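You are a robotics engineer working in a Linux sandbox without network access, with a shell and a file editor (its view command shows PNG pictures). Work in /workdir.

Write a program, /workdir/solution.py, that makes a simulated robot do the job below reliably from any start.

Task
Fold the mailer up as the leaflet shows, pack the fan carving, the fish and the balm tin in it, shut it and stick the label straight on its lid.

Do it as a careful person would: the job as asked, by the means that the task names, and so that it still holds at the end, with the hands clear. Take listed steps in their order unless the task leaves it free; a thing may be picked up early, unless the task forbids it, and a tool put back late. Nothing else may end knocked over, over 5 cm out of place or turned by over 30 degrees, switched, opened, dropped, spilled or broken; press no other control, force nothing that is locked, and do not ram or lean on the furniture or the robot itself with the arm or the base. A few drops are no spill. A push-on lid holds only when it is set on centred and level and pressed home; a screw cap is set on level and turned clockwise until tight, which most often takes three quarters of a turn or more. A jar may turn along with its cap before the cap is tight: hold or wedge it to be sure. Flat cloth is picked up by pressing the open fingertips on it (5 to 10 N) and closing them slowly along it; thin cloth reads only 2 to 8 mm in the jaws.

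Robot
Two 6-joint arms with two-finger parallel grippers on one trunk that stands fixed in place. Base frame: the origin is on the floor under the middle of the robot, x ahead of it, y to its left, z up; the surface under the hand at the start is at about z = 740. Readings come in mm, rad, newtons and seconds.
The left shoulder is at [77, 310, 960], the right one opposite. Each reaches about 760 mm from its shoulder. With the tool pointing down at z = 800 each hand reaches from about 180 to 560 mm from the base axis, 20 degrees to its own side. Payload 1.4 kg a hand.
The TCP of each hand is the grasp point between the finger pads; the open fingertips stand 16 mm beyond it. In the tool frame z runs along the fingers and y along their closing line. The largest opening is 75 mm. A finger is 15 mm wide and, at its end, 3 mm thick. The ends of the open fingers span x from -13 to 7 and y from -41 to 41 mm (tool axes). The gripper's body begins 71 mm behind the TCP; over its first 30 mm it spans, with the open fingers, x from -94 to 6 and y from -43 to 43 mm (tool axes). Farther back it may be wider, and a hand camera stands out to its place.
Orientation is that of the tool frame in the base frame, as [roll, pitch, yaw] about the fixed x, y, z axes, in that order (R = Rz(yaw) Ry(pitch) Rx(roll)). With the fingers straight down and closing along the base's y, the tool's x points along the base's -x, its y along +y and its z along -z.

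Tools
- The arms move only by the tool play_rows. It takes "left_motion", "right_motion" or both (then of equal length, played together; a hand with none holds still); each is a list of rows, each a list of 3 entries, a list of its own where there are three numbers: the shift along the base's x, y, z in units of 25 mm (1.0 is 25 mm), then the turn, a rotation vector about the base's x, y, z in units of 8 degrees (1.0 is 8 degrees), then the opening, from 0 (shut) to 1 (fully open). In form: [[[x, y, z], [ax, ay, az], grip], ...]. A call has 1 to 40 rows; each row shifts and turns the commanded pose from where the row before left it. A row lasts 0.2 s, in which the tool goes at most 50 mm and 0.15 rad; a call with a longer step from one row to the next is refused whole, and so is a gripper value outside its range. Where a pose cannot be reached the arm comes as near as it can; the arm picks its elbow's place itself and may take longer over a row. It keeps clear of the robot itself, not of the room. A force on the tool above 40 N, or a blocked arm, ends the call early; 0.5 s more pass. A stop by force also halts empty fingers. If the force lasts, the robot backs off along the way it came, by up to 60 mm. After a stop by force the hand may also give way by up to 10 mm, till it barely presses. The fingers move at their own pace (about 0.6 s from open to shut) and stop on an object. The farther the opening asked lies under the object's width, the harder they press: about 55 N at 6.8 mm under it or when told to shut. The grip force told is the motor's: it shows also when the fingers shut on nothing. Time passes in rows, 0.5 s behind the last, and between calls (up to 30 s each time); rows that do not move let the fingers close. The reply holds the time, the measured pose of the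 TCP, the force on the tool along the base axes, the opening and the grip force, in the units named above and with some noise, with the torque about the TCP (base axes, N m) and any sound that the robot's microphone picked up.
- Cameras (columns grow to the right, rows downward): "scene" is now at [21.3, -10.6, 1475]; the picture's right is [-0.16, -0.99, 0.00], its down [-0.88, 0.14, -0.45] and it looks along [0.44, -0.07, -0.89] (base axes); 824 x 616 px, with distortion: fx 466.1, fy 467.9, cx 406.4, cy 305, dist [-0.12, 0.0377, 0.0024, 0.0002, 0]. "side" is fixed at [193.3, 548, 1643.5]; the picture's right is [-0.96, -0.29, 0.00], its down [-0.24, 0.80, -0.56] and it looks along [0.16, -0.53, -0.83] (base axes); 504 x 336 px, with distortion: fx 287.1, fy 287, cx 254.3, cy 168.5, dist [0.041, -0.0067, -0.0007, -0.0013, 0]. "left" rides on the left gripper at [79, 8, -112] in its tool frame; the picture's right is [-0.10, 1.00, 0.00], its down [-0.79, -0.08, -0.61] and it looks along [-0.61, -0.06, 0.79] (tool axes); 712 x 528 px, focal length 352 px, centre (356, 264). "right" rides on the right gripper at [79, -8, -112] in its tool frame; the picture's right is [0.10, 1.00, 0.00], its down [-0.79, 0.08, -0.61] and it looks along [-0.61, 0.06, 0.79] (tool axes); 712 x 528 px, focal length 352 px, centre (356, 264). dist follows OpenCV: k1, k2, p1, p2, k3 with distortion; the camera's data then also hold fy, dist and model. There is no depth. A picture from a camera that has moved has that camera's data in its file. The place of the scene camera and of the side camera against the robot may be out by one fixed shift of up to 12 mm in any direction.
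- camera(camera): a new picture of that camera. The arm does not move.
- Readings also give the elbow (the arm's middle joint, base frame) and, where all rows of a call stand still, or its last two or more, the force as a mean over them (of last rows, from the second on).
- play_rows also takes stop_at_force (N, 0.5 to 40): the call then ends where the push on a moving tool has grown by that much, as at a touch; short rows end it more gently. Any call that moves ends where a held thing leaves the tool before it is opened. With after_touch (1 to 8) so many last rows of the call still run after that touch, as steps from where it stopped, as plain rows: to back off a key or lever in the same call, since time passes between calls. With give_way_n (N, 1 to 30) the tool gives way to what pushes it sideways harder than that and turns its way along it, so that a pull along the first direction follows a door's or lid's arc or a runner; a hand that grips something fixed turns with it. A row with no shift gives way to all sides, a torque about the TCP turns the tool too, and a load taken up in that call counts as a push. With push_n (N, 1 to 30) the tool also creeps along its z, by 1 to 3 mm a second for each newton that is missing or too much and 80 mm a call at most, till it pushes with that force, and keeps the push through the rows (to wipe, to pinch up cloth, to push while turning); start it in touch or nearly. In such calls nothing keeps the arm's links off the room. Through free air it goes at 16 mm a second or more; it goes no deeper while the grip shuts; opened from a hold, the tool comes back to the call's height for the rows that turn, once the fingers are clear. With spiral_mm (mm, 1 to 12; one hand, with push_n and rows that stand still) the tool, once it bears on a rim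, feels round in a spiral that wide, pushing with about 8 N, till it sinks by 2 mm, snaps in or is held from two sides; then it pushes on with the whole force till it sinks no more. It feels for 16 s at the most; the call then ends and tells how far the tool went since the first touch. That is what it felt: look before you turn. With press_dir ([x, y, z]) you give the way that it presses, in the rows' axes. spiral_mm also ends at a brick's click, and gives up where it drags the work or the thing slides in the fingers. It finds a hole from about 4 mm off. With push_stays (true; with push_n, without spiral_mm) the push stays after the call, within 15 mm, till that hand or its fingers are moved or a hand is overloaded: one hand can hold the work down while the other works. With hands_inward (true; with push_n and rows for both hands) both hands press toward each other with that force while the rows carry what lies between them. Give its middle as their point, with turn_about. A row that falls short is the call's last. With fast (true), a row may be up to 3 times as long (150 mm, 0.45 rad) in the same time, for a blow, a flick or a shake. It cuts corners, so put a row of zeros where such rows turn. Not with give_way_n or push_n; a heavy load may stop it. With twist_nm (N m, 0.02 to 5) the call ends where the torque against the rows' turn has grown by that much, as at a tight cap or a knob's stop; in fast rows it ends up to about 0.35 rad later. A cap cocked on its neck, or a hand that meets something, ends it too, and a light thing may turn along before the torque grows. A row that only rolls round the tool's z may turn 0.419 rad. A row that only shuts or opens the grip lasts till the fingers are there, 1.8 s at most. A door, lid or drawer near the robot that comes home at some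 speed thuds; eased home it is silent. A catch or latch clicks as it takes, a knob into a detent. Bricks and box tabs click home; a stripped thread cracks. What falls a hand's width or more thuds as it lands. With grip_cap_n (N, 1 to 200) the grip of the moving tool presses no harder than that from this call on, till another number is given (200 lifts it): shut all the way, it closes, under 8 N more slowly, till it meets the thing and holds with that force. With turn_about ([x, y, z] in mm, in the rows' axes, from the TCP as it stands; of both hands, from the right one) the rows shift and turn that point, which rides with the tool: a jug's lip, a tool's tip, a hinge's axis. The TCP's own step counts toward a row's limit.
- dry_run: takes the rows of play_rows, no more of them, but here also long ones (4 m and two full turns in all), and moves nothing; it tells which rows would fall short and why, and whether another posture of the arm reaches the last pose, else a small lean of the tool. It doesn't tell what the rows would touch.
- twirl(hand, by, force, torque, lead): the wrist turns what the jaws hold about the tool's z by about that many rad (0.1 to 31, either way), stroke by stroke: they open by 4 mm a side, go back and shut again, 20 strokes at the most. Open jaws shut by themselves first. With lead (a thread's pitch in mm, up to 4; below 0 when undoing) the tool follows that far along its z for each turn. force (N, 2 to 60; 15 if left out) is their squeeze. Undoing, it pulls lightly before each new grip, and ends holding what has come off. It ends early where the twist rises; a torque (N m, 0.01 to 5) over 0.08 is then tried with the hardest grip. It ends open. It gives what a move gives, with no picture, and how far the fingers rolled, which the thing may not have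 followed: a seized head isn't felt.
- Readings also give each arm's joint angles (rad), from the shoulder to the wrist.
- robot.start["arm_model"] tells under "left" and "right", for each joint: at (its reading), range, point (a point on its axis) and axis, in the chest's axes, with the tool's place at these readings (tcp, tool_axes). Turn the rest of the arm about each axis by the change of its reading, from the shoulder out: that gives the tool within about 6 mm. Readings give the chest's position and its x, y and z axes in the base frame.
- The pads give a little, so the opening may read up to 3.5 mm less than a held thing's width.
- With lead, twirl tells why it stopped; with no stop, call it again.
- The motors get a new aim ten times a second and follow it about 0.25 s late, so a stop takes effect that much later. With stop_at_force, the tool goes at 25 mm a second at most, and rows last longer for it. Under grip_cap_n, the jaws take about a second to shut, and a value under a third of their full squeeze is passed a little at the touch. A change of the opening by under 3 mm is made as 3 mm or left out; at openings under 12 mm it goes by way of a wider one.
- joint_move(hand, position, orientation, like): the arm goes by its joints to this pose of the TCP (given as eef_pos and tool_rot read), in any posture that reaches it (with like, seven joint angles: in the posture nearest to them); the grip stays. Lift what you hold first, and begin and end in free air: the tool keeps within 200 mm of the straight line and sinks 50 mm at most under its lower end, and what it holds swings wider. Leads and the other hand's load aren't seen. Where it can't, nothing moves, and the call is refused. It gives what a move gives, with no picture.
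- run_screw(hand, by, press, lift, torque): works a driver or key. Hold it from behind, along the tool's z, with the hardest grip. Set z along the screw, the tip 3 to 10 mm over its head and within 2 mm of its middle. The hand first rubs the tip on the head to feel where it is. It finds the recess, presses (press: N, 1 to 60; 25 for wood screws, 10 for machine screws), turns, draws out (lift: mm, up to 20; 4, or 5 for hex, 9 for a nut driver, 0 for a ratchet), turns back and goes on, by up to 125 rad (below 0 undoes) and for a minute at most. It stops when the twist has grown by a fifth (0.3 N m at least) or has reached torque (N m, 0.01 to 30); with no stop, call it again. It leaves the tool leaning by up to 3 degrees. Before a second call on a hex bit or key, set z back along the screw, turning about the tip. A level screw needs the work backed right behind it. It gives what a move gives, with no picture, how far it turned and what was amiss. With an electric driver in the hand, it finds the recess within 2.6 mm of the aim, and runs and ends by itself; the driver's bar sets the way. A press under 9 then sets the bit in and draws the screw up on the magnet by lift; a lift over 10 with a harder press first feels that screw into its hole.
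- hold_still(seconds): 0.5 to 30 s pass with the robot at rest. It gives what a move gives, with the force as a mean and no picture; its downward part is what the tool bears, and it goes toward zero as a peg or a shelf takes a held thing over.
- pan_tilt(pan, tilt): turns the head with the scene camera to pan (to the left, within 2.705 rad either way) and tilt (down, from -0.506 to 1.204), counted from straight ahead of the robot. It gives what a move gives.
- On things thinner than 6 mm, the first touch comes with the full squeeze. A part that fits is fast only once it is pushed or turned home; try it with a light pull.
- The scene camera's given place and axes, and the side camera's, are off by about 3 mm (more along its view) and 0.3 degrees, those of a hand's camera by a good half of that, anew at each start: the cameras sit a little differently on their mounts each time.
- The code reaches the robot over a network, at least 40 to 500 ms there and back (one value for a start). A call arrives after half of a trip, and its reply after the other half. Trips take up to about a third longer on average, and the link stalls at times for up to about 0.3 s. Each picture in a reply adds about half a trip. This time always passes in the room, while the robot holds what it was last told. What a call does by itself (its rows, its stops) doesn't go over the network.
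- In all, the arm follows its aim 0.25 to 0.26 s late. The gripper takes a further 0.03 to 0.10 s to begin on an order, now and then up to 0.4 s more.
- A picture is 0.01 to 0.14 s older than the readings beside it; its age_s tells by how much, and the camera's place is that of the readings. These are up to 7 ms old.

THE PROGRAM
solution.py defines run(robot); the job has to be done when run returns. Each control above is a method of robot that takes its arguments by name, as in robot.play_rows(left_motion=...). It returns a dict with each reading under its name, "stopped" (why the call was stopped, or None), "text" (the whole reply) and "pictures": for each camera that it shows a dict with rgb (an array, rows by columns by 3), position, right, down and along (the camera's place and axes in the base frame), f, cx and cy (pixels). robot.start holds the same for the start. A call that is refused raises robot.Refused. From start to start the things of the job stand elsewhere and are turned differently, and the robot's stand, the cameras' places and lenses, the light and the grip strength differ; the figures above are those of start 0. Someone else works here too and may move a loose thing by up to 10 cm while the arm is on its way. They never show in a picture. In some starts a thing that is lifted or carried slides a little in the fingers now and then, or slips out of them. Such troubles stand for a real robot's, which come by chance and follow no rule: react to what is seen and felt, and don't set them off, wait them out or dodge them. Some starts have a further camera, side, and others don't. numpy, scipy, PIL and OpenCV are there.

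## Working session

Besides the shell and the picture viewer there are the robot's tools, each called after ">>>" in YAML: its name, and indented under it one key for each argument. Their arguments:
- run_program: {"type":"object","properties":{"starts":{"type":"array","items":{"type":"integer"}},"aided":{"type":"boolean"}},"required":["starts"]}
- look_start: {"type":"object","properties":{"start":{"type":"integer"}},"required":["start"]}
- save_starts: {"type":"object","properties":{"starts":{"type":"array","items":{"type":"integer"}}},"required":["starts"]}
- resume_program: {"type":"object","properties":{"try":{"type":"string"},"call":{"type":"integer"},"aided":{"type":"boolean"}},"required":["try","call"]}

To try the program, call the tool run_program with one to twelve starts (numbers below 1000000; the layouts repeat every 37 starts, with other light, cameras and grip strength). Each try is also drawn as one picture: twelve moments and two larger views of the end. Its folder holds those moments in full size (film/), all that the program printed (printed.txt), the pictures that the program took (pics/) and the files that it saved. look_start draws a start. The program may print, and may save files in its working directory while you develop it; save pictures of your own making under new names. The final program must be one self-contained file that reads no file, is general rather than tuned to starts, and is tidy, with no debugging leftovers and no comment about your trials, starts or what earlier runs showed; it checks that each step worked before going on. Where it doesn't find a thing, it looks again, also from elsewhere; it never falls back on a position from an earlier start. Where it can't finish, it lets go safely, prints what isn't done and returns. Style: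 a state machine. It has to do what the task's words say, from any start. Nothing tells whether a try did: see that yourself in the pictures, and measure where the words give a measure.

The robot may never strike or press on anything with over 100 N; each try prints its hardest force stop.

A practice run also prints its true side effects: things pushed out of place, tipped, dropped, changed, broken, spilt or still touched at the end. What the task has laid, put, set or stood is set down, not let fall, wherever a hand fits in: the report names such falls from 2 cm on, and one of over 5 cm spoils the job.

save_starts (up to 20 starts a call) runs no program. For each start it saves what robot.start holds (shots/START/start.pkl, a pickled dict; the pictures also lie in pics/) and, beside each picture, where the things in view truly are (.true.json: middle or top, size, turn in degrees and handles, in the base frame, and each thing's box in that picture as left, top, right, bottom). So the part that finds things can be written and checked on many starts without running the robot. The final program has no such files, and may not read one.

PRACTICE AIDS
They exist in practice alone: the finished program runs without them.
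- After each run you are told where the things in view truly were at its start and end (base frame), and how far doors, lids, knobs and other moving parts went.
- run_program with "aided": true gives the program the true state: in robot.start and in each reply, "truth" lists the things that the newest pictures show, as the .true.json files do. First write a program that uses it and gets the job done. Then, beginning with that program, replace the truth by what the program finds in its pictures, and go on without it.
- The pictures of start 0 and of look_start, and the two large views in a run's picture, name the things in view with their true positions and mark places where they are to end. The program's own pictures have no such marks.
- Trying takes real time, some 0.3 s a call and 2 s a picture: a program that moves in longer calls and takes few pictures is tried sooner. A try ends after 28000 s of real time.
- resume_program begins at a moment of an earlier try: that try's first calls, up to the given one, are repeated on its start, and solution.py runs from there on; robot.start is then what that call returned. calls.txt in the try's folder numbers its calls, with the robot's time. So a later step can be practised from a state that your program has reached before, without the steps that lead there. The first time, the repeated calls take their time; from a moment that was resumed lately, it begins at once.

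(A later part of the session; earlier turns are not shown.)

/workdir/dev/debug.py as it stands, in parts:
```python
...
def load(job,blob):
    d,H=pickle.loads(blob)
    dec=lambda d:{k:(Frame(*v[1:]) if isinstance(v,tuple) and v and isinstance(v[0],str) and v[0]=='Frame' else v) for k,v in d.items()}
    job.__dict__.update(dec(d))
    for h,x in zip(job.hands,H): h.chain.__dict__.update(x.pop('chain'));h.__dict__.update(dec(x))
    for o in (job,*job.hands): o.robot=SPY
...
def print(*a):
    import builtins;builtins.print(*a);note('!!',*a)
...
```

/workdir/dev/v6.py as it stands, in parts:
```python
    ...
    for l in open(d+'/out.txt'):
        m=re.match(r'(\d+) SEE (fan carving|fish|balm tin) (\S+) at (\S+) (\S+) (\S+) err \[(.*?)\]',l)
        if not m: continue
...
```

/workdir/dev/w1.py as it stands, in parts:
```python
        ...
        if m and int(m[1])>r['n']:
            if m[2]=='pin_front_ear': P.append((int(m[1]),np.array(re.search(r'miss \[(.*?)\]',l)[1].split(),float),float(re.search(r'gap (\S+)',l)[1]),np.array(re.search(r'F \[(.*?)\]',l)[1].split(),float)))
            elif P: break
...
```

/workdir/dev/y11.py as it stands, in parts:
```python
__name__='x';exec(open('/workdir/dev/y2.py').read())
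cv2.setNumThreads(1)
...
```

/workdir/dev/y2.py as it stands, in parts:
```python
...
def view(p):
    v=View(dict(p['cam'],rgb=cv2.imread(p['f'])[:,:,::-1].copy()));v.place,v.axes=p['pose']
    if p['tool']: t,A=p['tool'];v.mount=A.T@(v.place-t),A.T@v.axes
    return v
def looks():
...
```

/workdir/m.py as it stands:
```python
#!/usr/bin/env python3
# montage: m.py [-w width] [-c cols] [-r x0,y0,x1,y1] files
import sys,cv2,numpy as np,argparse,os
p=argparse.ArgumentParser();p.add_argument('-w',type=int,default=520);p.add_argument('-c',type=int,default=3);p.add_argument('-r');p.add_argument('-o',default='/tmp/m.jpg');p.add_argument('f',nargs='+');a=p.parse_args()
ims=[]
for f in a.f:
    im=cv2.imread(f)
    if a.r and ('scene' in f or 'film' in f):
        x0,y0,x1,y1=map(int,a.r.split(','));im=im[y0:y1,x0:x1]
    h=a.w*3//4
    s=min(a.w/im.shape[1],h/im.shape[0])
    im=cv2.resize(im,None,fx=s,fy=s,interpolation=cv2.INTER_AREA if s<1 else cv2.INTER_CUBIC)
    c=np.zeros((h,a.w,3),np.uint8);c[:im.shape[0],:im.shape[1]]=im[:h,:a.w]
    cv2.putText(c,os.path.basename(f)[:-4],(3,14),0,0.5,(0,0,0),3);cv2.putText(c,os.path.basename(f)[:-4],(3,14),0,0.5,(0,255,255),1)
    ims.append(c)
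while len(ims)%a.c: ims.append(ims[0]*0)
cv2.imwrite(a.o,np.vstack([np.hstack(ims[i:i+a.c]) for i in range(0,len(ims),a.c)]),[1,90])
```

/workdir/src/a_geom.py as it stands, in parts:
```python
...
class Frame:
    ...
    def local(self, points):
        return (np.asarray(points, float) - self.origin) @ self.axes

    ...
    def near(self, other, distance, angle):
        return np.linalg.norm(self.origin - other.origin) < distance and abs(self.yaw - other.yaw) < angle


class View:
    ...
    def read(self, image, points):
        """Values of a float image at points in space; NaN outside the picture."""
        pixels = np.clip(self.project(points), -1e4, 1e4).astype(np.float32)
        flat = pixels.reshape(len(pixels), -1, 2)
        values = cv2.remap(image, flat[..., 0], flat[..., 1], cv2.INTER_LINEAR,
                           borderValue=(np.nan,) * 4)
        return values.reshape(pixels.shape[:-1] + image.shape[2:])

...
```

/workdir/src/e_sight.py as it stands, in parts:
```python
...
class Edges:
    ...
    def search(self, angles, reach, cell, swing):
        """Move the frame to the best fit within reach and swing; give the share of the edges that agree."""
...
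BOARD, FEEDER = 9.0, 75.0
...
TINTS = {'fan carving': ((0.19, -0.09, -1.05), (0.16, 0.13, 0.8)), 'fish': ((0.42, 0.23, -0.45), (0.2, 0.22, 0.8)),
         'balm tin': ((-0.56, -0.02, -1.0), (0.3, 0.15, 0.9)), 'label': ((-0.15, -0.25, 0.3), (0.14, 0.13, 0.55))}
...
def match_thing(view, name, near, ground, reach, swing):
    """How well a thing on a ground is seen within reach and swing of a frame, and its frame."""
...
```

```bash
cd /workdir && grep -B14 -A3 "Setback" runs/092_start125/out.txt | cut -c1-118; echo; grep -B12 -A16 "Setback" runs/092_start128/out.txt | cut -c1-118
```

```text
646 touch_down l t703 at [ -0.1 -10.9  20. ] miss [-0.1 -0.1  0. ] F [-1.5 -0.1  2.9] p7 gap 74.0 | [341.0, 3.0, 741.0
  NEAR 648 left tray -2 step 2/3 finger
648 touch_down l t705 at [  0.2 -10.9  12.7] miss [ 0.2 -0.1  0.7] F [-0.9 -0.2  1.4] p7 gap 74.0 | [341.0, 3.0, 741.0
  NEAR 650 left tray -4 step 0/1 finger
650 touch_down l t706 at [ -0.1 -10.8  10.3] miss [-0.1 -0.  -0.3] F [-5.5 -0.9  2.9] p7 gap 74.0 | [341.0, 3.0, 741.0
  NEAR 652 left tray -4 step 0/1 finger
652 touch_down l t707 at [ -0.1 -11.   10. ] miss [-0.1 -0.2  0.7] F [2.7 1.8 6. ] p7 gap 74.0 | [341.0, 3.0, 741.0] -
  NEAR 654 left tray -4 step 0/1 finger
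654 touch_down l t708 at [  0.  -11.3   9.8] miss [ 0.  -0.5  1.8] F [-6.4 -0.5  5.1] p7 gap 74.0 | [341.0, 3.0, 741.0
  NEAR 656 left tray -4 step 0/6 finger
  STOP 656 stopped in row 2 (left hand): the held thing left the tool; the commanded pose is now the measured one
658 pick l t712 at [ 1.2 -9.5  7.2] miss [ 1.2  1.3 -2.1] F [-6.  -1.5  1.9] p7 gap 0.0 | [341.0, 3.0, 741.0] -90.0 0 
  NEAR 660 left tray 8 step 0/5 finger
660 pick l t714 at [ 0.9 -9.5 51.9] miss [ 0.9  1.3 -1.2] F [ 0.2  0.  -1.8] p6 gap 0.0 | [341.0, 3.0, 741.0] -90.0 0 
!! Setback in pack: the fan carving is not between the fingers
== saved 660 -> recover t714
662 let_go l t716 at [526.7 315.   52.9] miss [-0.5  0.8  1. ] F [-6.9 -1.5 -0.7] p6 gap 15.9 | [341.0, 3.0, 741.0] -9
664 let_go l t718 at [527.7 314.  149.6] miss [ 0.5 -0.2 -0.4] F [ 1.4  0.2 -2.6] p6 gap 15.9 | [341.0, 3.0, 741.0] -9

718 touch_down l t975 at [ -1.4 -19.4   8. ] miss [-1.4  0.  -0. ] F [0.8 0.5 0.7] p-2 gap 60.8 | [345.0, -49.0, 741.0
  NEAR 720 left tray -3 step 0/1 finger
720 touch_down l t976 at [ -1.4 -18.6   6.9] miss [-1.4  0.8  0.2] F [-3.6  0.4  2.1] p-2 gap 60.8 | [345.0, -49.0, 74
  NEAR 722 left tray -4 step 0/1 finger
722 touch_down l t978 at [ -1.2 -19.1   6.4] miss [-1.2  0.3  1. ] F [-2.4  0.8  3.8] p-2 gap 60.8 | [345.0, -49.0, 74
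  NEAR 724 left tray -4 step 0/1 finger
724 touch_down l t979 at [ -1.3 -18.9   6.1] miss [-1.3  0.5  2. ] F [-4.8  0.4  4.8] p-2 gap 60.8 | [345.0, -49.0, 74
  NEAR 726 left tray -2 step 0/6 finger
726 pick l t983 at [  1.6 -19.6  11.8] miss [ 1.6 -0.2  4.1] F [-0.5  0.2  1.3] p-3 gap 32.2 | [345.0, -49.0, 741.0] -
  NEAR 728 left tray 7 step 0/5 finger
  STOP 728 stopped in row 5 (left hand): the held thing left the tool; the commanded pose is now the measured one
728 pick l t987 at [ -3.3 -20.8  43.4] miss [-3.3 -1.4 35.8] F [ 1.  -0.7  0.3] p-3 gap 0.0 | [345.0, -49.0, 741.0] -9
!! Setback in pack: stopped in row 5 (left hand): the held thing left the tool; the commanded pose is now the measured
== saved 728 -> recover t987
730 let_go l t989 at [524.4 245.   42.3] miss [-1.5  0.1 -1.1] F [-0.2  0.9 -1.2] p-4 gap 16.0 | [345.0, -49.0, 741.0]
732 let_go l t992 at [525.1 246.8 148. ] miss [-0.8  1.9 -2. ] F [8.6 1.  1.3] p-0 gap 16.0 | [345.0, -49.0, 741.0] -9
734 let_go l t996 at [524.4 386.2 150.7] miss [-1.4  1.3  0.7] F [-7.4 -2.7 -1.3] p16 gap 16.0 | [345.0, -49.0, 741.0]
736 recover* l t1001 at [298.8 449.  179.1] miss [-1.2 -1.  -0.9] F [3.7 1.8 0.9] p-0 gap 16.0 | [345.0, -49.0, 741.0]
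737 FIT
== saved 737 -> pack t1001
738 LOC 354 -55 0 moved [0. 0.] err [ 0.9 -1.2 -0.3] [47] 
739 SEE fish 0.67 at 532 254 1 err [-0.7  1.3  0. ] 
740 SEE balm tin 0.70 at 456 262 0 err [0.8 0.7 5. ] 
742 hover* l t1012 at [-13.8  23.7  80.1] miss [-3.8 -1.3  0.1] F [2.3 0.  0.8] p-0 gap 60.0 | [345.0, -49.0, 741.0] -
743 SEE fish 0.88 at 530 259 1 err [-2.7  5.8  0. ] 
745 straddle l t1015 at [ -0.1 -19.5  38.8] miss [-0.1 -0.1 -2.2] F [-6.1  0.7  1.1] p1 gap 60.0 | [345.0, -49.0, 741.
746 SEE fish 0.87 at 531 260 1 err [-2.2  6.8  0. ] 
  NEAR 748 left tray 11 step 2/3 finger
748 touch_down l t1018 at [ -0.3 -19.5  18.4] miss [-0.3 -0.1 -1.6] F [-0.1 -0.2  1.7] p0 gap 60.0 | [345.0, -49.0, 74
```

```bash
cd /workdir && grep -E "SEE fan|straddle|hover" runs/092_start125/out.txt | head -12| cut -c1-118; grep -l "not between the fingers" runs/08[2-9]_*/out.txt runs/09*/out.txt runs/08[89]_*/printed.txt; grep -c "left the tool" runs/08[4-7]_*/out.txt runs/092*/out.txt | grep -v ":0"; ls runs/092_start125/c6[3-9]*; grep -h "pick l" runs/092_*/out.txt | grep -E "gap (4[89]|5)" | awk '{print $0}' | sed -E 's/.*gap ([0-9.]+).*/\1/' | tr '\n' ' '
```

```text
636 SEE fan carving 0.75 at 528 310 -6 err [-2.2 -0.4 -1.5] 
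640 hover* l t700 at [-12.2  24.4  80.1] miss [-2.2 -0.6  0.1] F [-8.3 -2.5  0.5] p3 gap 74.0 | [341.0, 3.0, 741.0] -9
641 SEE fan carving 0.86 at 526 324 -0 err [-4.3 13.1  3.5] 
643 straddle l t702 at [ -0.9 -10.9  41.3] miss [-0.9 -0.1  0.3] F [-0.4  1.   1.6] p7 gap 74.0 | [341.0, 3.0, 741.0] 
644 SEE fan carving 0.82 at 525 324 1 err [-5.3 13.1  5. ] 
671 SEE fan carving 0.65 at 545 262 11 err [-2.8  0.3  3. ] 
675 hover* l t734 at [-10.6  26.7  80.7] miss [-0.6  1.7  0.7] F [-6.3 -1.3  0.8] p14 gap 74.2 | [341.0, 3.0, 741.0] -
676 SEE fan carving 0.82 at 542 274 12 err [-4.4 12.7  4.5] 
678 straddle l t736 at [ -0.8 -11.1  41. ] miss [-0.8 -0.3 -0. ] F [-5.4 -0.4  0.4] p15 gap 74.2 | [341.0, 3.0, 741.0]
679 SEE fan carving 0.80 at 541 274 13 err [-5.9 12.6  5. ] 
720 hover* l t776 at [-10.3  27.   81. ] miss [-0.3  2.   1. ] F [-4.9 -2.9 -0.5] p-2 gap 60.2 | [341.0, 3.0, 741.0] -
723 straddle l t778 at [ -1.4 -18.3  40.4] miss [-1.4  1.1 -0.6] F [-4.6 -1.1  2.1] p-2 gap 60.2 | [341.0, 3.0, 741.0]
runs/082_start12/out.txt
runs/082_start20/out.txt
runs/082_start21/out.txt
runs/082_start23/out.txt
runs/082_start26/out.txt
runs/082_start31/out.txt
runs/082_start8/out.txt
runs/083_start0/out.txt
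runs/083_start17/out.txt
runs/083_start20/out.txt
runs/083_start22/out.txt
runs/083_start26/out.txt
runs/083_start3/out.txt
runs/083_start31/out.txt
runs/084_start1/out.txt
runs/084_start36/out.txt
runs/085_start10/out.txt
runs/086_start11/out.txt
runs/092_start125/out.txt
runs/084_start1/out.txt:3
runs/084_start17/out.txt:1
runs/084_start18/out.txt:2
runs/084_start19/out.txt:1
runs/084_start22/out.txt:2
runs/084_start27/out.txt:2
runs/084_start29/out.txt:2
runs/084_start36/out.txt:1
runs/084_start40/out.txt:1
runs/084_start5/out.txt:2
runs/084_start58/out.txt:2
runs/084_start63/out.txt:2
runs/085_start0/out.txt:2
runs/085_start10/out.txt:1
runs/085_start11/out.txt:3
runs/085_start13/out.txt:2
runs/085_start14/out.txt:1
runs/085_start2/out.txt:2
runs/085_start22/out.txt:3
runs/085_start4/out.txt:1
runs/085_start5/out.txt:2
runs/085_start6/out.txt:3
runs/085_start7/out.txt:3
runs/085_start9/out.txt:1
runs/086_start10/out.txt:2
runs/086_start14/out.txt:1
runs/086_start45/out.txt:2
runs/086_start49/out.txt:2
runs/086_start52/out.txt:2
runs/086_start53/out.txt:2
runs/086_start57/out.txt:1
runs/086_start60/out.txt:2
runs/086_start61/out.txt:2
runs/086_start67/out.txt:1
runs/086_start70/out.txt:2
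runs/087_start11/out.txt:1
runs/087_start14/out.txt:2
runs/087_start25/out.txt:1
runs/087_start28/out.txt:2
runs/087_start31/out.txt:2
runs/087_start32/out.txt:2
runs/087_start34/out.txt:2
runs/087_start35/out.txt:2
runs/087_start39/out.txt:2
runs/087_start47/out.txt:2
runs/087_start53/out.txt:1
runs/087_start67/out.txt:2
runs/092_start1/out.txt:2
runs/092_start122/out.txt:2
runs/092_start124/out.txt:2
runs/092_start125/out.txt:3
runs/092_start126/out.txt:2
runs/092_start127/out.txt:1
runs/092_start128/out.txt:4
runs/092_start129/out.txt:2
runs/092_start17/out.txt:1
runs/092_start32/out.txt:1
runs/092_start35/out.txt:2
runs/092_start125/c633_scene.png
runs/092_start125/c636_scene.png
runs/092_start125/c637_scene.png
runs/092_start125/c638_scene.png
runs/092_start125/c641_left.png
runs/092_start125/c644_left.png
runs/092_start125/c669_scene.png
runs/092_start125/c670_scene.png
runs/092_start125/c671_scene.png
runs/092_start125/c672_scene.png
runs/092_start125/c673_scene.png
runs/092_start125/c676_left.png
runs/092_start125/c679_left.png
runs/092_start125/c694_scene.png
54.8 54.8 48.2 48.2 53.4 53.4 48.4 48.4 52.8 52.8 48.4 48.4 54.0 54.0 48.5 48.5 53.2 53.2 48.3 48.3 53.2 53.2 48.4 48.4 53.5 53.5 48.4 48.4 53.8 53.8 48.5 48.5 53.5 53.5 48.6 48.6 53.8 53.8 48.3 48.3 53.2 53.2 48.3 48.3 53.4 53.4 48.5 48.5 
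```

```bash
cd /workdir && grep "not between" runs/08[4-6]_*/out.txt | cut -c1-100 | sort | uniq -c; ./m.py -w 600 -c 2 -r 120,130,360,310 runs/092_start125/c636_scene.png runs/092_start125/c671_scene.png runs/092_start125/c644_left.png runs/092_start125/c679_left.png; grep -E "^6(4[4-9]|5[0-9]) " runs/092_start125/out.txt | grep -o "fan.*" | head; python3 - <<'E'
import pickle,numpy as np
log=pickle.load(open('/workdir/runs/092_start125/log.pkl','rb'))
for n,k,r in log:
    if 640<n<662 and k!='loc':
        print(n,k,[ (key, (str(r[key])[-200:] if key in('stopped','sound') else None)) for key in r if key in('stopped','sound','truth') and r[key]], r.get('left_finger_gap'))
E
```

```text
      1 runs/084_start1/out.txt:!! Setback in pack: the fish is not between the fingers
      1 runs/084_start36/out.txt:!! Setback in pack: the balm tin is not between the fingers
      2 runs/085_start10/out.txt:!! Setback in lock_right_side: the side of the box is not between the finge
      1 runs/086_start11/out.txt:!! Setback in raise_back: the back ear is not between the fingers
fan carving 0.82 at 525 324 1 err [-5.3 13.1  5. ] 
641 camera [('truth', None)] None
643 play_rows [('truth', None)] 74.0
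644 camera [('truth', None)] None
646 play_rows [('truth', None)] 74.0
648 play_rows [('truth', None)] 74.0
650 play_rows [('truth', None)] 74.0
652 play_rows [('truth', None)] 74.0
654 play_rows [('truth', None)] 74.0
656 play_rows [('stopped', 'stopped in row 2 (left hand): the held thing left the tool; the commanded pose is now the measured one'), ('truth', None)] 27.3
658 play_rows [('truth', None)] 0.0
660 play_rows [('truth', None)] 0.0
```

View /tmp/m.jpg

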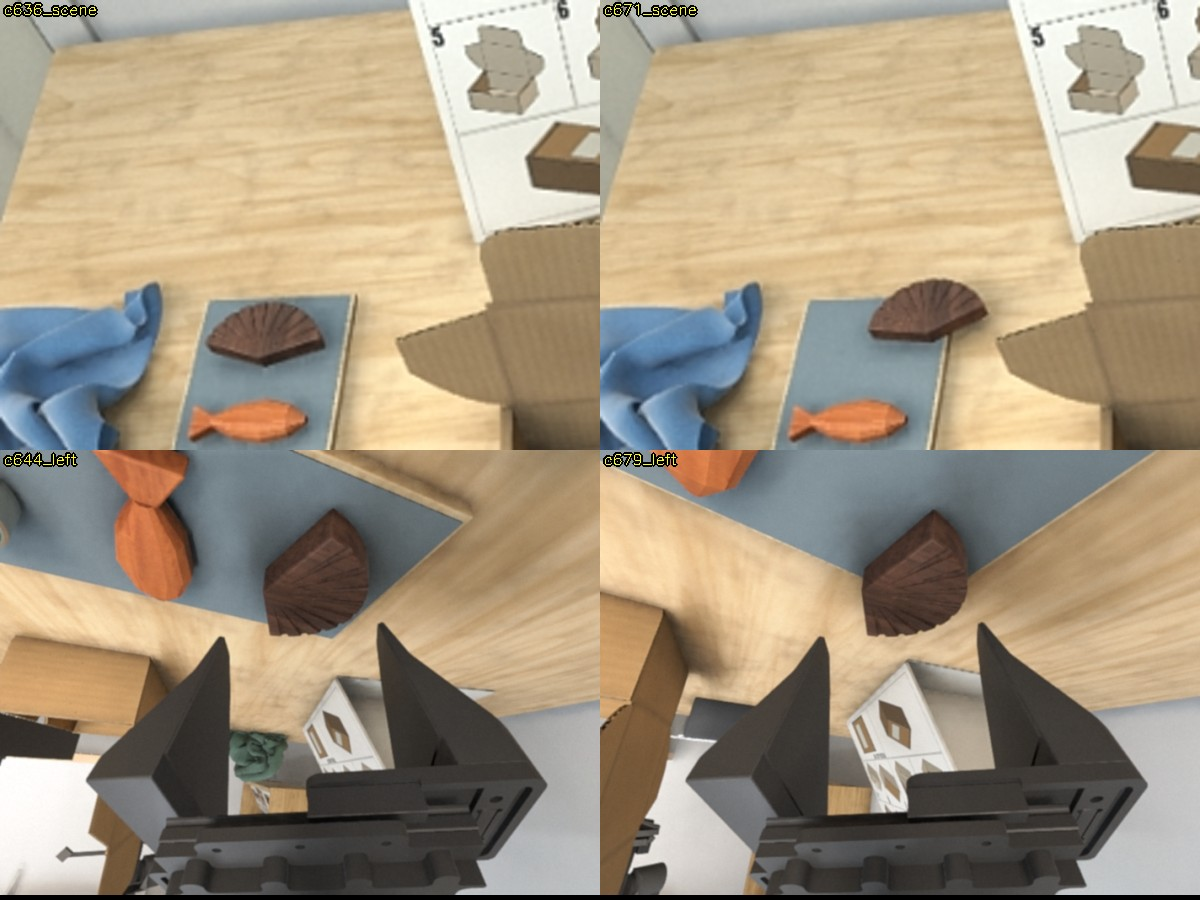

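```bash
cd /workdir && python3 - <<'E'
import pickle,numpy as np
for run,name,a,b in ('125','fan carving',640,662),('128','fish',706,734):
  log=pickle.load(open(f'/workdir/runs/092_start{run}/log.pkl','rb'))
  for n,k,r in log:
    if a<n<b and k!='loc':
        t=r['truth'];t=[x for x in (t['things'] if isinstance(t,dict) and 'things' in t else t) if x['name']==name]
        print(n,k,t and (t[0]['centre'],t[0]['yaw']), r.get('left_finger_gap'), r.get('left_eef_pos'))
E
```

```text
641 camera ([524.0, 304.0, 757.0], -94.0) None None
643 play_rows ([524.0, 304.0, 757.0], -94.0) 74.0 [519.7, 315.6, 801.6]
644 camera ([524.0, 304.0, 757.0], -94.0) None None
646 play_rows ([524.0, 304.0, 757.0], -94.0) 74.0 [520.9, 315.7, 780.2]
648 play_rows ([524.0, 304.0, 757.0], -94.0) 74.0 [521.4, 315.7, 772.8]
650 play_rows ([524.0, 304.0, 757.0], -94.0) 74.0 [521.1, 315.8, 770.4]
652 play_rows ([524.0, 304.0, 757.0], -94.0) 74.0 [521.1, 315.7, 770.1]
654 play_rows ([524.0, 304.0, 757.0], -94.0) 74.0 [521.2, 315.4, 769.9]
656 play_rows ([533.0, 265.0, 757.0], -75.0) 27.3 [519.6, 314.0, 773.3]
658 play_rows ([542.0, 256.0, 757.0], -82.0) 0.0 [522.4, 317.1, 767.3]
660 play_rows ([542.0, 256.0, 757.0], -82.0) 0.0 [521.3, 316.9, 812.3]
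707 play_rows ([529.0, 259.0, 757.0], -95.0) 60.8 [523.4, 262.3, 797.3]
708 camera ([529.0, 259.0, 757.0], -95.0) None None
710 play_rows ([529.0, 259.0, 757.0], -95.0) 60.8 [524.3, 260.6, 778.5]
712 play_rows ([529.0, 259.0, 757.0], -95.0) 60.8 [525.4, 260.4, 770.3]
714 play_rows ([529.0, 259.0, 757.0], -95.0) 60.8 [525.8, 260.8, 770.1]
716 play_rows ([529.0, 259.0, 757.0], -95.0) 60.8 [525.6, 260.6, 768.6]
718 play_rows ([529.0, 259.0, 757.0], -95.0) 60.8 [524.7, 260.3, 766.5]
720 play_rows ([529.0, 259.0, 757.0], -95.0) 60.8 [524.8, 261.1, 765.4]
722 play_rows ([529.0, 259.0, 757.0], -95.0) 60.8 [525.0, 260.6, 764.9]
724 play_rows ([529.0, 259.0, 757.0], -95.0) 60.8 [524.9, 260.8, 764.6]
726 play_rows ([529.0, 259.0, 757.0], -95.0) 32.2 [527.7, 259.9, 770.3]
728 play_rows ([528.0, 256.0, 757.0], -89.0) 0.0 [522.8, 259.1, 802.1]
730 play_rows ([528.0, 256.0, 757.0], -89.0) 16.0 [521.4, 259.2, 801.0]
732 play_rows ([528.0, 256.0, 757.0], -89.0) 16.0 [520.7, 260.9, 906.3]
```

```bash
cd /workdir && diff old/src_088/g_pack.py src/g_pack.py; diff old/src_088/h_job.py src/h_job.py; sed -n 1,213p src/b_arm.py
```

```text
20c20
<     hand.go(u=0, w=hold - hand.stance['pitch'] / 3, z=BOARD + 32, heading=heading, settle=2)
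---
>     hand.go(u=0, w=hold - hand.stance['pitch'] / 2.5, z=BOARD + 32, heading=heading, settle=2)
58c58
< LABEL_PLACE = 0, -20, 0
---
> LABEL_PLACE = 4, -20, 0
392,393c392,393
<                 spot, seen = seen, see_thing(hand.look(), name, seen, BOARD, 120, 20) or seen
<                 if seen.near(spot, 12, 10):
---
>                 spot, seen = seen, see_thing(hand.look(), name, seen, BOARD, 120, 20)
>                 if seen and seen.near(spot, 12, 10):
486c486
<         hanging = spot.moved(12, 0, 0).sloped(146, 33)
---
>         hanging = spot.sloped(154, 33)

# ---------------------------------------------------------------- arms

DOWN = np.diag([-1.0, 1, -1])
FLANGE = np.array([[0, 0, 1.0], [0, 1, 0], [-1, 0, 0]])
WRIST_TO_TCP = np.array([166.3, 0, -44])
FINGERTIP = np.array([-2, 0, 16.0])
FINGERTIP_HALF_WIDTH = 7.5
LOWEST = np.array([-147, -88, -88, -88, -88, -118.0])
HIGHEST = np.array([147, 118, 85, 88, 88, 118.0])
STRETCHED = -55
FRICTION_LAG = np.array([0.06, 0.2, 0.18, 0.55, 0.52, 0.55])
ROWS_LATE = np.array([0, 0, 0, 0.45, 0.45, 0.45])
STIFFNESS = np.radians([350, 350, 400, 30, 22, 20]) * 1000
WIDEST = 75.0
INNER, MIDDLE, OUTER = 1, 0, -1


class Chain:
    """Kinematics of one arm, with the joint offsets and the base shift that its readings lack."""

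    def __init__(self, side):
        self.base = np.array([60, 300.0 * side, 960])
        self.offsets, self.shift, self.tip = np.zeros(6), np.zeros(3), FINGERTIP.copy()

    def links(self, joints):
        """Joint places, joint axes, TCP and tool axes as the robot reckons them."""
        place, axes, places, spins = self.base, np.eye(3), [], []
        reaches = (0, 0, 0), (20, 0, 0), (0, 0, 264), (245, 0, 60), (74, 0, 0), (0, 0, 0)
        for reach, axis, angle in zip(reaches, (2, 1, 1, 1, 2, 0), joints):
            place = place + axes @ reach
            places.append(place)
            spins.append(axes[:, axis])
            axes = axes @ turn(np.eye(3)[axis] * angle)
        return np.array(places), np.array(spins), place + axes @ WRIST_TO_TCP, axes @ FLANGE

    def solve(self, tcp, axes):
        """Joint angles for a TCP pose as the robot reckons it."""
        last = axes @ FLANGE.T
        wrist = tcp - last @ WRIST_TO_TCP - self.base
        swing = np.arctan2(wrist[1], wrist[0])
        m = turn([0, 0, -np.degrees(swing)]) @ last
        dip = (np.arctan2(-m[2, 0], m[0, 0]) + 2) % (2 * np.pi) - 2
        out, up = np.hypot(*wrist[:2]) - 20 - 74 * np.cos(dip), wrist[2] + 74 * np.sin(dip)
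        upper, fore = 264, np.hypot(245, 60)
        bend = np.arccos(np.clip((out**2 + up**2 - upper**2 - fore**2) / (2 * upper * fore), -1, 1))
        shoulder = np.arctan2(out, up) - np.arctan2(fore * np.sin(bend), upper + fore * np.cos(bend))
        elbow = bend - np.arctan2(245, 60)
        return np.degrees([swing, shoulder, elbow, dip - shoulder - elbow,
                           np.arcsin(np.clip(m[1, 0], -1, 1)), np.arctan2(-m[1, 2], m[1, 1])])

    def true_tcp(self, joints):
        tcp, axes = self.links(joints + self.offsets)[2:]
        return tcp + self.shift, axes

    def joints_for(self, tip, axes):
        return self.solve(tip - axes @ self.tip - self.shift, axes) - self.offsets

    def leaned(self, joints, angle):
        """Joints that keep the fingertips where they are, with the wrist tipped away from the trunk."""
        tcp, axes = self.true_tcp(joints)
        return self.joints_for(tcp + axes @ self.tip, turn([0, angle, 0]) @ axes)

    def give(self, joints, force):
        """How far the soft joints yield when the fingertips push with a force."""
        places, spins, tcp, axes = self.links(joints)
        return np.cross(spins, tcp + axes @ self.tip - places) @ force / STIFFNESS


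def rows_for(plans, lean):
    """The rows that play the steps of one hand or of both."""
    rows = {hand.name + '_motion': [] for hand in plans}
    for strides in zip(*[hand.strides(steps, lean) for hand, steps in plans.items()]):
        parts = 1 + int(max(max(np.linalg.norm(shift) / 49, np.linalg.norm(spin) / 8.4) for shift, spin, _ in strides))
        for own, (shift, spin, grip) in zip(rows.values(), strides):
            own += [[list(shift / parts / 25), list(spin / parts / 8), grip]] * parts
    return rows


class Hand:
    """One arm, moved by stances. A stance is given in a frame, alike for both hands:

    u, w, z  the working point; w counts toward the hand's own side
    finger   which point that is: the INNER or OUTER finger's tip, or the MIDDLE between them
    heading  turn from +u toward the other hand's side
    roll     lean of the fingers toward the inner finger
    pitch    lean of the fingers toward the heading
    gap      opening
    push     force (u, w, z) that the working point is to exert
    """

    KEYS = 'u', 'w', 'z', 'finger', 'heading', 'roll', 'pitch', 'gap', 'push'
    PLAIN = dict(finger=MIDDLE, heading=0, roll=0, pitch=0, gap=0, push=np.zeros(3))

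    def __init__(self, robot, name, reply):
        self.robot, self.name = robot, name
        self.side = 1 if name == 'left' else -1
        self.mirror = np.array([1, self.side, 1])
        self.chain = Chain(self.side)
        self.frame, self.stance, self.other, self.clicks = Frame(), None, None, 0
        self.parked = self.laden = self.has_label = self.surveyed = False
        self.take(reply)
        self.rest_here()
        self.asked_gap, self.asked_force = min(self.gap, WIDEST), np.zeros(3)

    def take(self, reply):
        """Note the readings of a reply."""
        self.reply = reply
        self.tcp = np.array(reply[self.name + '_eef_pos'], float)
        self.axes = Rotation.from_euler('xyz', reply[self.name + '_tool_rot']).as_matrix()
        self.joints = self.chain.solve(self.tcp, self.axes)
        self.gap, self.squeeze = reply[self.name + '_finger_gap'], reply[self.name + '_finger_force']
        self.force = np.array(reply[self.name + '_wrist_force'], float)

    def rest_here(self):
        """Take the reading for the robot's command, till a flight through free air shows how far off that is."""
        self.command, self.wanted, self.lead, self.unsure = (self.tcp, self.axes), self.joints, np.zeros(6), True

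    def to_finger(self, axes, finger, gap):
        """From the middle of the fingertips to the working point, at the height of its lower corner."""
        return axes[:, 1] * -self.side * finger * gap / 2 - [0, 0, FINGERTIP_HALF_WIDTH * abs(axes[2, 0])]

    def joints_at(self, frame, stance):
        """Joints for a stance; the tool leans away from it where a joint would meet its limit."""
        axes = (frame.axes @ turn([0, 0, -self.side * stance['heading']])
                @ turn([-self.side * stance['roll'], 0, 0]) @ turn([0, -stance['pitch'], 0]) @ DOWN)
        point = frame.world(self.mirror * [stance['u'], stance['w'], stance['z']])
        low, high = LOWEST + 3 - np.minimum(self.chain.offsets, 0), HIGHEST - 3 - np.maximum(self.chain.offsets, 0)
        for _ in range(80):
            joints = self.chain.joints_for(point - self.to_finger(axes, stance['finger'], stance['gap']), axes)
            excess = (joints - np.clip(joints, low, high))[3:]
            excess[0] += np.clip(0.2 * (np.clip(joints[2], STRETCHED, high[2]) - joints[2]), -2, 2)
            if np.abs(excess).max() < 0.05:
                break
            axes = turn(-0.7 * excess @ self.chain.links(joints)[1][3:]) @ axes
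        return joints

    def step(self, frame, stance):
        return self.joints_at(frame, stance), stance['gap'], frame.axes @ (self.mirror * stance['push'])

    def where(self):
        """Where the working point has got to, as (u, w, z)."""
        tcp, axes = self.chain.true_tcp(self.joints)
        point = tcp + axes @ self.chain.tip + self.to_finger(axes, self.stance['finger'], self.gap)
        return self.frame.local(point) * self.mirror

    def miss(self):
        return self.where() - [self.stance[key] for key in 'uwz']

    def strides(self, steps, lean):
        """Shift, turn and grip for each (joints, gap, force) step, leading by friction, lateness and give."""
        if lean:
            steps = [(self.chain.leaned(joints, lean), gap, force) for joints, gap, force in steps]
        for (joints, self.asked_gap, self.asked_force), (coming, _, _) in zip(steps, steps[1:] + steps[-1:]):
            self.lead = np.clip(self.lead + 8 * (joints - self.wanted), -FRICTION_LAG, FRICTION_LAG)
            self.wanted, self.parked = joints, False
            led = joints + self.lead + ROWS_LATE * (coming - joints) + self.chain.give(joints, self.asked_force)
            old, self.command = self.command, self.chain.links(np.clip(led, LOWEST + 0.5, HIGHEST - 0.5))[2:]
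            yield (self.command[0] - old[0], turn_of(self.command[1] @ old[1].T),
                   float(np.clip(self.asked_gap / WIDEST, 0, 1)))

    def can_play(self, plans, lean=0):
        rows = rows_for({copy(hand): steps for hand, steps in plans.items()}, lean)
        return 'short by' not in self.robot.dry_run(**rows)['text']

    def reaches(self, **change):
        return self.can_play({self: [self.step(self.frame, {**self.stance, **change})]})

    def play(self, steps, other_steps=(), **options):
        """Run steps, with as many of the other hand if given; the wrists lean away from the trunk if they must."""
        other = self.other
        while steps:
            plans = {hand: own[:30] for hand, own in ((self, steps), (other, other_steps)) if own}
            lean = next((lean for lean in (0, 3, 6, 10, 15) if self.can_play(plans, lean)), None)
            if lean is None:
                raise Failed(f'a move is out of the {self.name} arm\'s reach')
            reply = self.robot.play_rows(**rows_for(plans, lean), **options)
            self.clicks += (reply.get('heard') or '').count('click')
            stop, done = reply['stopped'], 30
            for hand in self, other:
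                hand.take(reply)
                if stop:
                    hand.rest_here()
            if stop:
                # A flap that parts from the fingers stops a call just as a lost load does.
                if 'left the tool' not in stop or any(hand.laden and hand.name + ' hand' in stop
                                                      for hand in (self, other)):
                    raise Failed(stop)
                done = min(int(re.search(r'row (\d+)|$', stop)[1] or 1), len(steps) - 1)
                if other.asked_force.any() and not other_steps:
                    other.play([(other.joints, other.asked_gap, other.asked_force * share) for share in (0.3, 0.6, 1)])
            steps, other_steps = steps[done:], other_steps[done:]

    def sweep(self, changes, speed=25, settle=0, **options):
        """Go straight from stance to stance, each given by what changes; speed in mm a row."""
        steps, old = [], self.stance
        for change in changes:
            new = {**old, **change}
            way = np.linalg.norm([new[key] - old[key] for key in 'uwz'])
            swing = np.linalg.norm([new[key] - old[key] for key in ('heading', 'roll', 'pitch')])
            jaws = abs(new['gap'] * new['finger'] - old['gap'] * old['finger'])
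            count = int(np.ceil(max(max(way, 3 * swing) / change.get('speed', speed), swing / 7, jaws / 12, 1)))
            for share in np.arange(1, count + 1) / count:
                stance = {key: np.multiply(old[key], 1 - share) + np.multiply(new[key], share)
                          for key in self.KEYS}
                steps.append(self.step(self.frame, stance))
            old = new
        self.play(steps + steps[-1:] * settle, **options)
        self.stance = {key: old[key] for key in self.KEYS}

    def go(self, speed=25, settle=0, **change):
        self.sweep([change], speed, settle)
```

```bash
cd /workdir && export OMP_NUM_THREADS=1; cat > /tmp/e.py <<'E'
__name__='x';exec(open('/workdir/dev/y2.py').read())
import re
cv2.setNumThreads(1)
TINTS['fan carving']=((0.2,-0.06,-1.1),(0.16,0.16,0.85))
N=sys.argv[1]
R=[]
for d,n,kind,p,t in looks():
    if n!=N or kind!='low' or d[5:8] not in('086','087','092'): continue
    txt=open(d+'/out.txt').read();fin=re.search(r'THING '+N+r' \[(.*?)\]',txt)
    if not fin: continue
    rest=txt[re.search(r'^%d SEE'%p['n'],txt,re.M).start():];seen=re.search(r'err \[(.*?)\]',rest)[1].split()
    td=re.findall(r'touch_down l \S+ at \[(.*?)\]',rest[:rest.index(' pick l')])[-1].split()
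    pk=re.search(r'pick l \S+ at \[(.*?)\]',rest)[1].split()
    v=view(p);S=[(match_thing(v,n,t,BOARD+r,24,10),r) for r in np.arange(-14,9,2)]
    (s,f),r=max(S,key=lambda x:x[0][0]);f0=S[7][0][1]
    row=[float(seen[1]),t.local(f0.origin)[1],float(td[2]),r,t.local(f.origin)[1],float(pk[1])+float(seen[1]),float(fin[1].split()[0])]
    R.append(row);print(d[5:],np.round(row,1))
R=np.array(R);np.set_printoptions(precision=2);print('seen, now, touch, rise, w_rise, tip-true, final u');print(R.mean(0),R.std(0));print(np.corrcoef(R.T))
E
python3 /tmp/e.py fish > /tmp/e2.txt & python3 /tmp/e.py "fan carving"; wait; tail -9 /tmp/e2.txt
```

```text
086_start10 [10.1 10.5 11.2  0.  10.5  0.3 12. ]
086_start45 [16.5 16.5  9.1 -2.  14.1  6.3 13.2]
086_start49 [ 5.1  8.5 10.3  2.  11.  -2.8  6. ]
086_start52 [ 7.2  9.5 12.3  0.   9.5 -1.3  4.9]
086_start57 [10.1 11.5 11.1  0.  11.5  0.7  3.9]
086_start60 [11.7 11.6 12.4  2.  15.  -0.8  3.3]
086_start61 [10.3 11.1 12.3  0.  11.1 -0.8  6. ]
086_start70 [ -1.6   2.   13.6   4.    8.  -12.2  -2.7]
087_start11 [ 6.3  6.5 13.4  4.  13.1 -2.8  0.9]
087_start14 [ 8.1  9.  10.8  2.  11.5 -1.6  8.1]
087_start25 [ 4.1  5.5 12.4  0.   5.5 -5.9  1.3]
087_start28 [ 6.9 10.  12.   2.  13.1 -2.1 -0. ]
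087_start31 [11.1 12.   9.4 -2.   9.1  3.2  4.9]
087_start32 [16.6 17.5 10.3 -2.  14.   8.5 14.9]
087_start34 [12.4 14.  11.6  0.  14.   3.7  4.2]
087_start35 [11.7 11.6 12.3  2.  14.5  1.9  9.6]
087_start39 [ 4.3  6.   9.7  2.   8.6 -6.   0.1]
087_start47 [14.5 15.5 10.4 -2.  12.   5.  13.3]
087_start53 [13.6 14.  10.2  0.  14.   4.3 14.1]
087_start67 [ 2.8  3.5 12.2  2.   7.1 -6.5  1.5]
092_start1 [10.  10.   9.6  2.  12.5 -0.3  4.1]
092_start109 [14.5 14.6 11.2  0.  14.6  3.3 13. ]
092_start122 [  0.2   5.5  12.3   4.   10.1 -11.1  -5. ]
092_start124 [ 8.   8.  12.9  2.  10.6 -2.5  3.2]
092_start125 [13.1 13.6  9.8  0.  13.6  3.6 11.5]
092_start126 [10.8 10.6 10.6  0.  10.6 -0.3  8.3]
092_start127 [ 9.9  9.5 10.   0.   9.5 -3.1  8. ]
092_start128 [10.  10.1  7.   2.  12.5 -0.5  8.3]
092_start129 [-0.1  3.2  9.9  6.  11.  -9.6  6.2]
092_start17 [10.9 10.5  6.9  2.  13.   0.9  5.1]
092_start32 [18.6 18.6  9.8 -2.  15.5 10.1 14.7]
092_start35 [10.6 10.5  9.6  2.  13.5  0.8  8.5]
seen, now, touch, rise, w_rise, tip-true, final u
[ 9.32 10.33 10.83  1.   11.69 -0.55  6.42] [4.8  3.98 1.59 1.94 2.41 5.06 5.12]
[[ 1.    0.97 -0.39 -0.79  0.71  0.97  0.82]
 [ 0.97  1.   -0.36 -0.8   0.73  0.97  0.79]
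 [-0.39 -0.36  1.    0.24 -0.26 -0.39 -0.45]
 [-0.79 -0.8   0.24  1.   -0.18 -0.8  -0.64]
 [ 0.71  0.73 -0.26 -0.18  1.    0.69  0.56]
 [ 0.97  0.97 -0.39 -0.8   0.69  1.    0.81]
 [ 0.82  0.79 -0.45 -0.64  0.56  0.81  1.  ]]
seen, now, touch, rise, w_rise, tip-true, final u
[  5.65   6.92   6.54   1.4    8.48 -13.12   4.54] [4.07 3.65 0.95 1.65 2.53 4.3  3.88]
[[ 1.    0.94 -0.53 -0.74  0.78  0.95  0.79]
 [ 0.94  1.   -0.44 -0.71  0.85  0.94  0.73]
 [-0.53 -0.44  1.    0.66 -0.11 -0.51 -0.54]
 [-0.74 -0.71  0.66  1.   -0.27 -0.75 -0.64]
 [ 0.78  0.85 -0.11 -0.27  1.    0.75  0.51]
 [ 0.95  0.94 -0.51 -0.75  0.75  1.    0.79]
 [ 0.79  0.73 -0.54 -0.64  0.51  0.79  1.  ]]
```

```bash
cd /workdir && export OMP_NUM_THREADS=1; grep -n "class Frame" -A42 src/a_geom.py; cat > /tmp/e.py <<'E'
__name__='x';exec(open('/workdir/dev/y2.py').read())
import re
cv2.setNumThreads(1)
TINTS['fan carving']=((0.2,-0.06,-1.1),(0.16,0.16,0.85))
np.set_printoptions(precision=2)
for N in sys.argv[1:]:
  R={}
  for d,n,kind,p,t in looks():
    if n!=N or kind=='scene' or d[5:8] not in('086','087','092'): continue
    txt=open(d+'/out.txt').read();fin=re.search(r'THING '+N+r' \[(.*?)\]',txt)
    if not fin: continue
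    v=view(p);f0=match_thing(v,n,t,BOARD,120,20)[1]
    if not f0.near(t,25,15): continue
    t0=time.process_time();(s,f),r=max([(match_thing(v,n,f0,BOARD+r,40,10),r) for r in np.arange(-9,17,1.5)],key=lambda x:x[0][0]);dt=time.process_time()-t0
    R.setdefault(d,{})[kind]=[t.local(f0.origin)[1],r,t.local(f.origin)[1]];R[d]['fin']=list(map(float,fin[1].split()))
  A=np.array([r['hover']+r['low']+r['fin'] for r in R.values() if len(r)==3])
  print(N,len(A),dt,'hover w0,rise,w | low w0,rise,w | final u,w');print(A.mean(0),A.std(0),A.min(0),A.max(0),sep='\n');print('hover-low',(A[:,2]-A[:,5]).std(),(A[:,0]-A[:,5]).std(),(A[:,3]-A[:,5]).std(),flush=True)
E
python3 /tmp/e.py fish  > /tmp/e2.txt & python3 /tmp/e.py "fan carving" "balm tin"; wait; cat /tmp/e2.txt
```

```text
54:class Frame:
55-    """A place and a turn on the table."""
56-
57-    def __init__(self, x=0.0, y=0.0, yaw=0.0):
58-        self.x, self.y, self.yaw = x, y, yaw
59-        self.origin = np.array([x, y, TABLE])
60-        self.axes = turn([0, 0, yaw])
61-
62-    def world(self, points):
63-        return np.asarray(points, float) @ self.axes.T + self.origin
64-
65-    def local(self, points):
66-        return (np.asarray(points, float) - self.origin) @ self.axes
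67-
68-    def moved(self, du, dv, dyaw):
69-        frame = Frame(*self.world([du, dv, 0])[:2], self.yaw + dyaw)
70-        frame.origin, frame.axes = self.world([du, dv, 0]), self.axes @ turn([0, 0, dyaw])
71-        return frame
72-
73-    def toward(self, other, share):
74-        return Frame(*[a + (b - a) * share for a, b in zip((self.x, self.y, self.yaw), (other.x, other.y, other.yaw))])
75-
76-    def sloped(self, height, angle):
77-        """This frame raised off the table, with u running downhill."""
78-        frame = copy(self)
79-        frame.origin, frame.axes = self.world([0, 0, height]), self.axes @ turn([0, angle, 0])
80-        return frame
81-
82-    def near(self, other, distance, angle):
83-        return np.linalg.norm(self.origin - other.origin) < distance and abs(self.yaw - other.yaw) < angle
84-
85-
86-class View:
87-    """A picture with its camera."""
88-
89-    def __init__(self, picture):
90-        self.rgb = picture['rgb']
91-        self.place = np.array(picture['position'], float)
92-        left, _, right = np.linalg.svd(np.c_[picture['right'], picture['down'], picture['along']])
93-        self.axes = left @ right
94-        self.lens = np.array([[picture['f'], 0, picture['cx']],
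95-                              [0, picture.get('fy', picture['f']), picture['cy']], [0, 0, 1.0]])
96-        self.dist = np.array(picture.get('dist', np.zeros(5)), float)
fan carving 32 2.051035627999994 hover w0,rise,w | low w0,rise,w | final u,w
[  9.3    2.02  12.05  10.33   1.03  11.82   6.42 -37.44]
[3.9  2.24 2.23 3.98 1.78 2.41 5.12 2.6 ]
[  0.15  -3.     5.06   1.96  -3.     5.95  -5.   -40.9 ]
[ 17.09   7.5   15.61  18.59   4.5   16.47  14.9  -30.1 ]
hover-low 1.1720621833860831 2.598251271348341 2.484448483135013
balm tin 31 0.7301044600000068 hover w0,rise,w | low w0,rise,w | final u,w
[ 3.76 -0.58  3.35  2.5   2.03  4.05  1.26 51.41]
[1.76 2.14 1.98 1.94 1.68 1.87 1.63 1.65]
[-0.5 -4.5 -2.  -1.   0.   0.5 -2.5 49.1]
[ 7.5  4.5  7.   6.5  6.   7.5  4.6 56.9]
hover-low 1.0826894481831242 1.324546139848249 1.2785755601681583
fish 30 2.088570555000004 hover w0,rise,w | low w0,rise,w | final u,w
[ 8.62  2.   10.83  6.92  1.35  8.42  4.54 11.82]
[3.52 2.2  2.13 3.65 1.61 2.46 3.88 2.09]
[-1.  -3.   6.5 -2.  -3.   3.5 -5.   9.2]
[16.   7.5 16.  15.5  4.5 15.5 11.2 21.7]
hover-low 1.4449644168486957 2.102553014299213 1.9820627272530205
```

```bash
cd /workdir && grep -n "def touch_down" -A22 src/f_moves.py; grep -n "def let_go" -A32 src/f_moves.py; grep -B3 -A1 "Setback" runs/092_start32/out.txt | cut -c1-170; grep "FIT right inner" runs/092_start32/out.txt; grep -n "def start_side" -A24 src/f_moves.py
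```

```text
14:def touch_down(hand, height=0.0, reach=9, force=-np.inf):
15-    """Lower the working point till it stays behind its command and feels a force; give the height at which it rests."""
16-    hand.sweep([dict(z=height + 14), dict(z=height + 7, speed=4)])
17-    lag = hand.miss()[2]
18-    for depth in np.arange(1, reach, 1.3):
19-        hand.go(z=height - lag - depth, speed=3)
20-        if hand.miss()[2] > lag + 1.2 and hand.force[2] > force:
21-            return hand.where()[2]
22-    raise Failed('nothing was felt under the fingers')
23-
24-
25-def pinch(hand, what, thinnest=1.0, thickest=4.5, **change):
26-    hand.go(gap=0, **change)
27-    if not thinnest < hand.gap < thickest:
28-        hand.go(settle=3)
29-    if not thinnest < hand.gap < thickest:
30-        raise Failed(f'the {what} is not between the fingers')
31-
32-
33-def let_go(hand):
34-    """Set down what a hand carries, open its fingers and draw them out of whatever they are at."""
35-    hand.take_stance()
36-    while hand.laden and hand.gap > 10 and hand.miss()[2] < 4:
33:def let_go(hand):
34-    """Set down what a hand carries, open its fingers and draw them out of whatever they are at."""
35-    hand.take_stance()
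36-    while hand.laden and hand.gap > 10 and hand.miss()[2] < 4:
37-        hand.go(z=hand.stance['z'] - 6, gap=0)
38-    hand.laden = False
39-    hand.sweep([dict(gap=0 if hand.has_label else min(hand.gap + 16, WIDEST))], settle=3, grip_cap_n=200)
40-    ways = [dict(z=max(hand.stance['z'] + 70, 150)), dict(w=min(hand.stance['w'] + 140, 450))]
41-    for way in ways[::-1] if abs(hand.axes[1, 2]) > 0.85 else ways:
42-        with suppress(Failed):
43-            hand.go(speed=12, **way)
44-
45-
46-# ---------------------------------------------------------------- moves for the flat blank
47-
48-HALF_DEPTH, WALL = 61.5, 73.0
49-EAR_HINGE, EAR = 95.0, 57.5
50-SIDE_HINGE, SIDE_EDGE, ROLL_HINGE, TAB = 98.2, 250.0, 175.0, 3.0
51-
52-
53-def drag(hands, box, goal):
54-    """Slide the flat blank to a goal under the fingertips of both hands."""
55-    for hand in hands:
56-        hand.fly(box, u=0, w=135, z=45, gap=30)
57-        touch_down(hand, CARD)
58-        hand.go(push=(0, 0, -5))
59-        spot = hand.mirror * [0, 135, 0]
60-        way = (goal.world(spot) - box.world(spot)) @ goal.axes * hand.mirror
61-        hand.stance['push'] = way * 6 / max(np.linalg.norm(way), 8) - [0, 0, 5]
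62-    for share in 0.1, 0.4, 0.7, 1, 1, 1, 1:
63-        for hand in hands:
64-            lack = np.r_[np.clip(0.35 * hand.miss()[:2], -2, 2), np.clip(0.5 * (15 - hand.force[2]), -4, 3)]
65-            hand.stance['push'] = hand.stance['push'] - lack
337 start_side r t325 at [-22.2 330.  119. ] miss [-2.2 -0.  -1. ] F [-4.7  1.4  0. ] p1 gap 72.9 | [337.0, -65.0, 741.0] -87.0 0 Ri=-1 Ro=1 Rt=-1
338 LOC 344 -71 4 moved [0. 0.] err [-0.4  0.6  0.1] [40, 40] 
339 FIT right inner=4/-1;
!! Setback in crease_flaps: the right inner hinge does not stay folded
== saved 339 -> recover t325
172 FIT right inner=4/-1;
205 FIT right inner=3/-0;
236 FIT right inner=4/-1;
269 FIT right inner=3/-0;
304 FIT right inner=3/-0;
339 FIT right inner=4/-1;
396 FIT right inner=6/-0 BADFIT;
431 FIT right inner=6/2;
462 FIT right inner=30/31;
108:def start_side(hand, box, force, pitch):
109-    """Bend a side's inner wall up so far that a finger gets under it."""
110-    hand.fly(box, u=-30, w=SIDE_EDGE, z=70, roll=4, pitch=pitch, gap=73, finger=OUTER)
111-    hand.go(u=next((u for u in range(-44, 0, 8) if hand.reaches(u=u - 4, z=-12)), 0), z=45)
112-    lift_by_edge(hand, ROLL_HINGE, SIDE_EDGE + TAB * (hand.stance['u'] < -10), 85, force, dip=9)
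113-    hand.sweep([dict(u=-20, w=205, z=120), dict(w=330)])
114-
115-
116-def crease_ear(hand, box, u, angle):
117-    """Fold an ear, from the angle that it has, so far over its flat wall that it springs back to upright."""
118-    hand.fly(box, u=u, w=160, z=80, roll=4, pitch=-14 * (u < 0), gap=60, finger=OUTER)
119-    table = lift_by_edge(hand, EAR_HINGE, EAR_HINGE + EAR, 68) if angle < 20 else 1
120-    hand.sweep([dict(w=160, z=50, roll=15, gap=30), dict(w=158, z=table + 4, roll=18)]
121-               + [dict(w=w, z=z, roll=22, speed=8)
122-                  for w, z in ((140, table + 6), (128, 16), (112, 29), (95, 41), (82, 42))], settle=1)
123-    for force in 4, 8, 12:
124-        if hand.miss()[1] > 9:
125-            hand.go(push=(0, -force, 0), settle=2)
126-    if hand.miss()[1] < 13:
127-        hand.sweep([on_arc('w', EAR_HINGE, a, 41, roll=25, gap=20) for a in (122, 140, 158, 172)], speed=10,
128-                   settle=20 if hand.name == 'left' else 8)
129-    hand.sweep([on_arc('w', EAR_HINGE, a, 44) for a in (130, 100, 75)] + [dict(z=90, w=130, roll=10)], speed=16)
130-
131-
132-# ---------------------------------------------------------------- moves for the walls
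```

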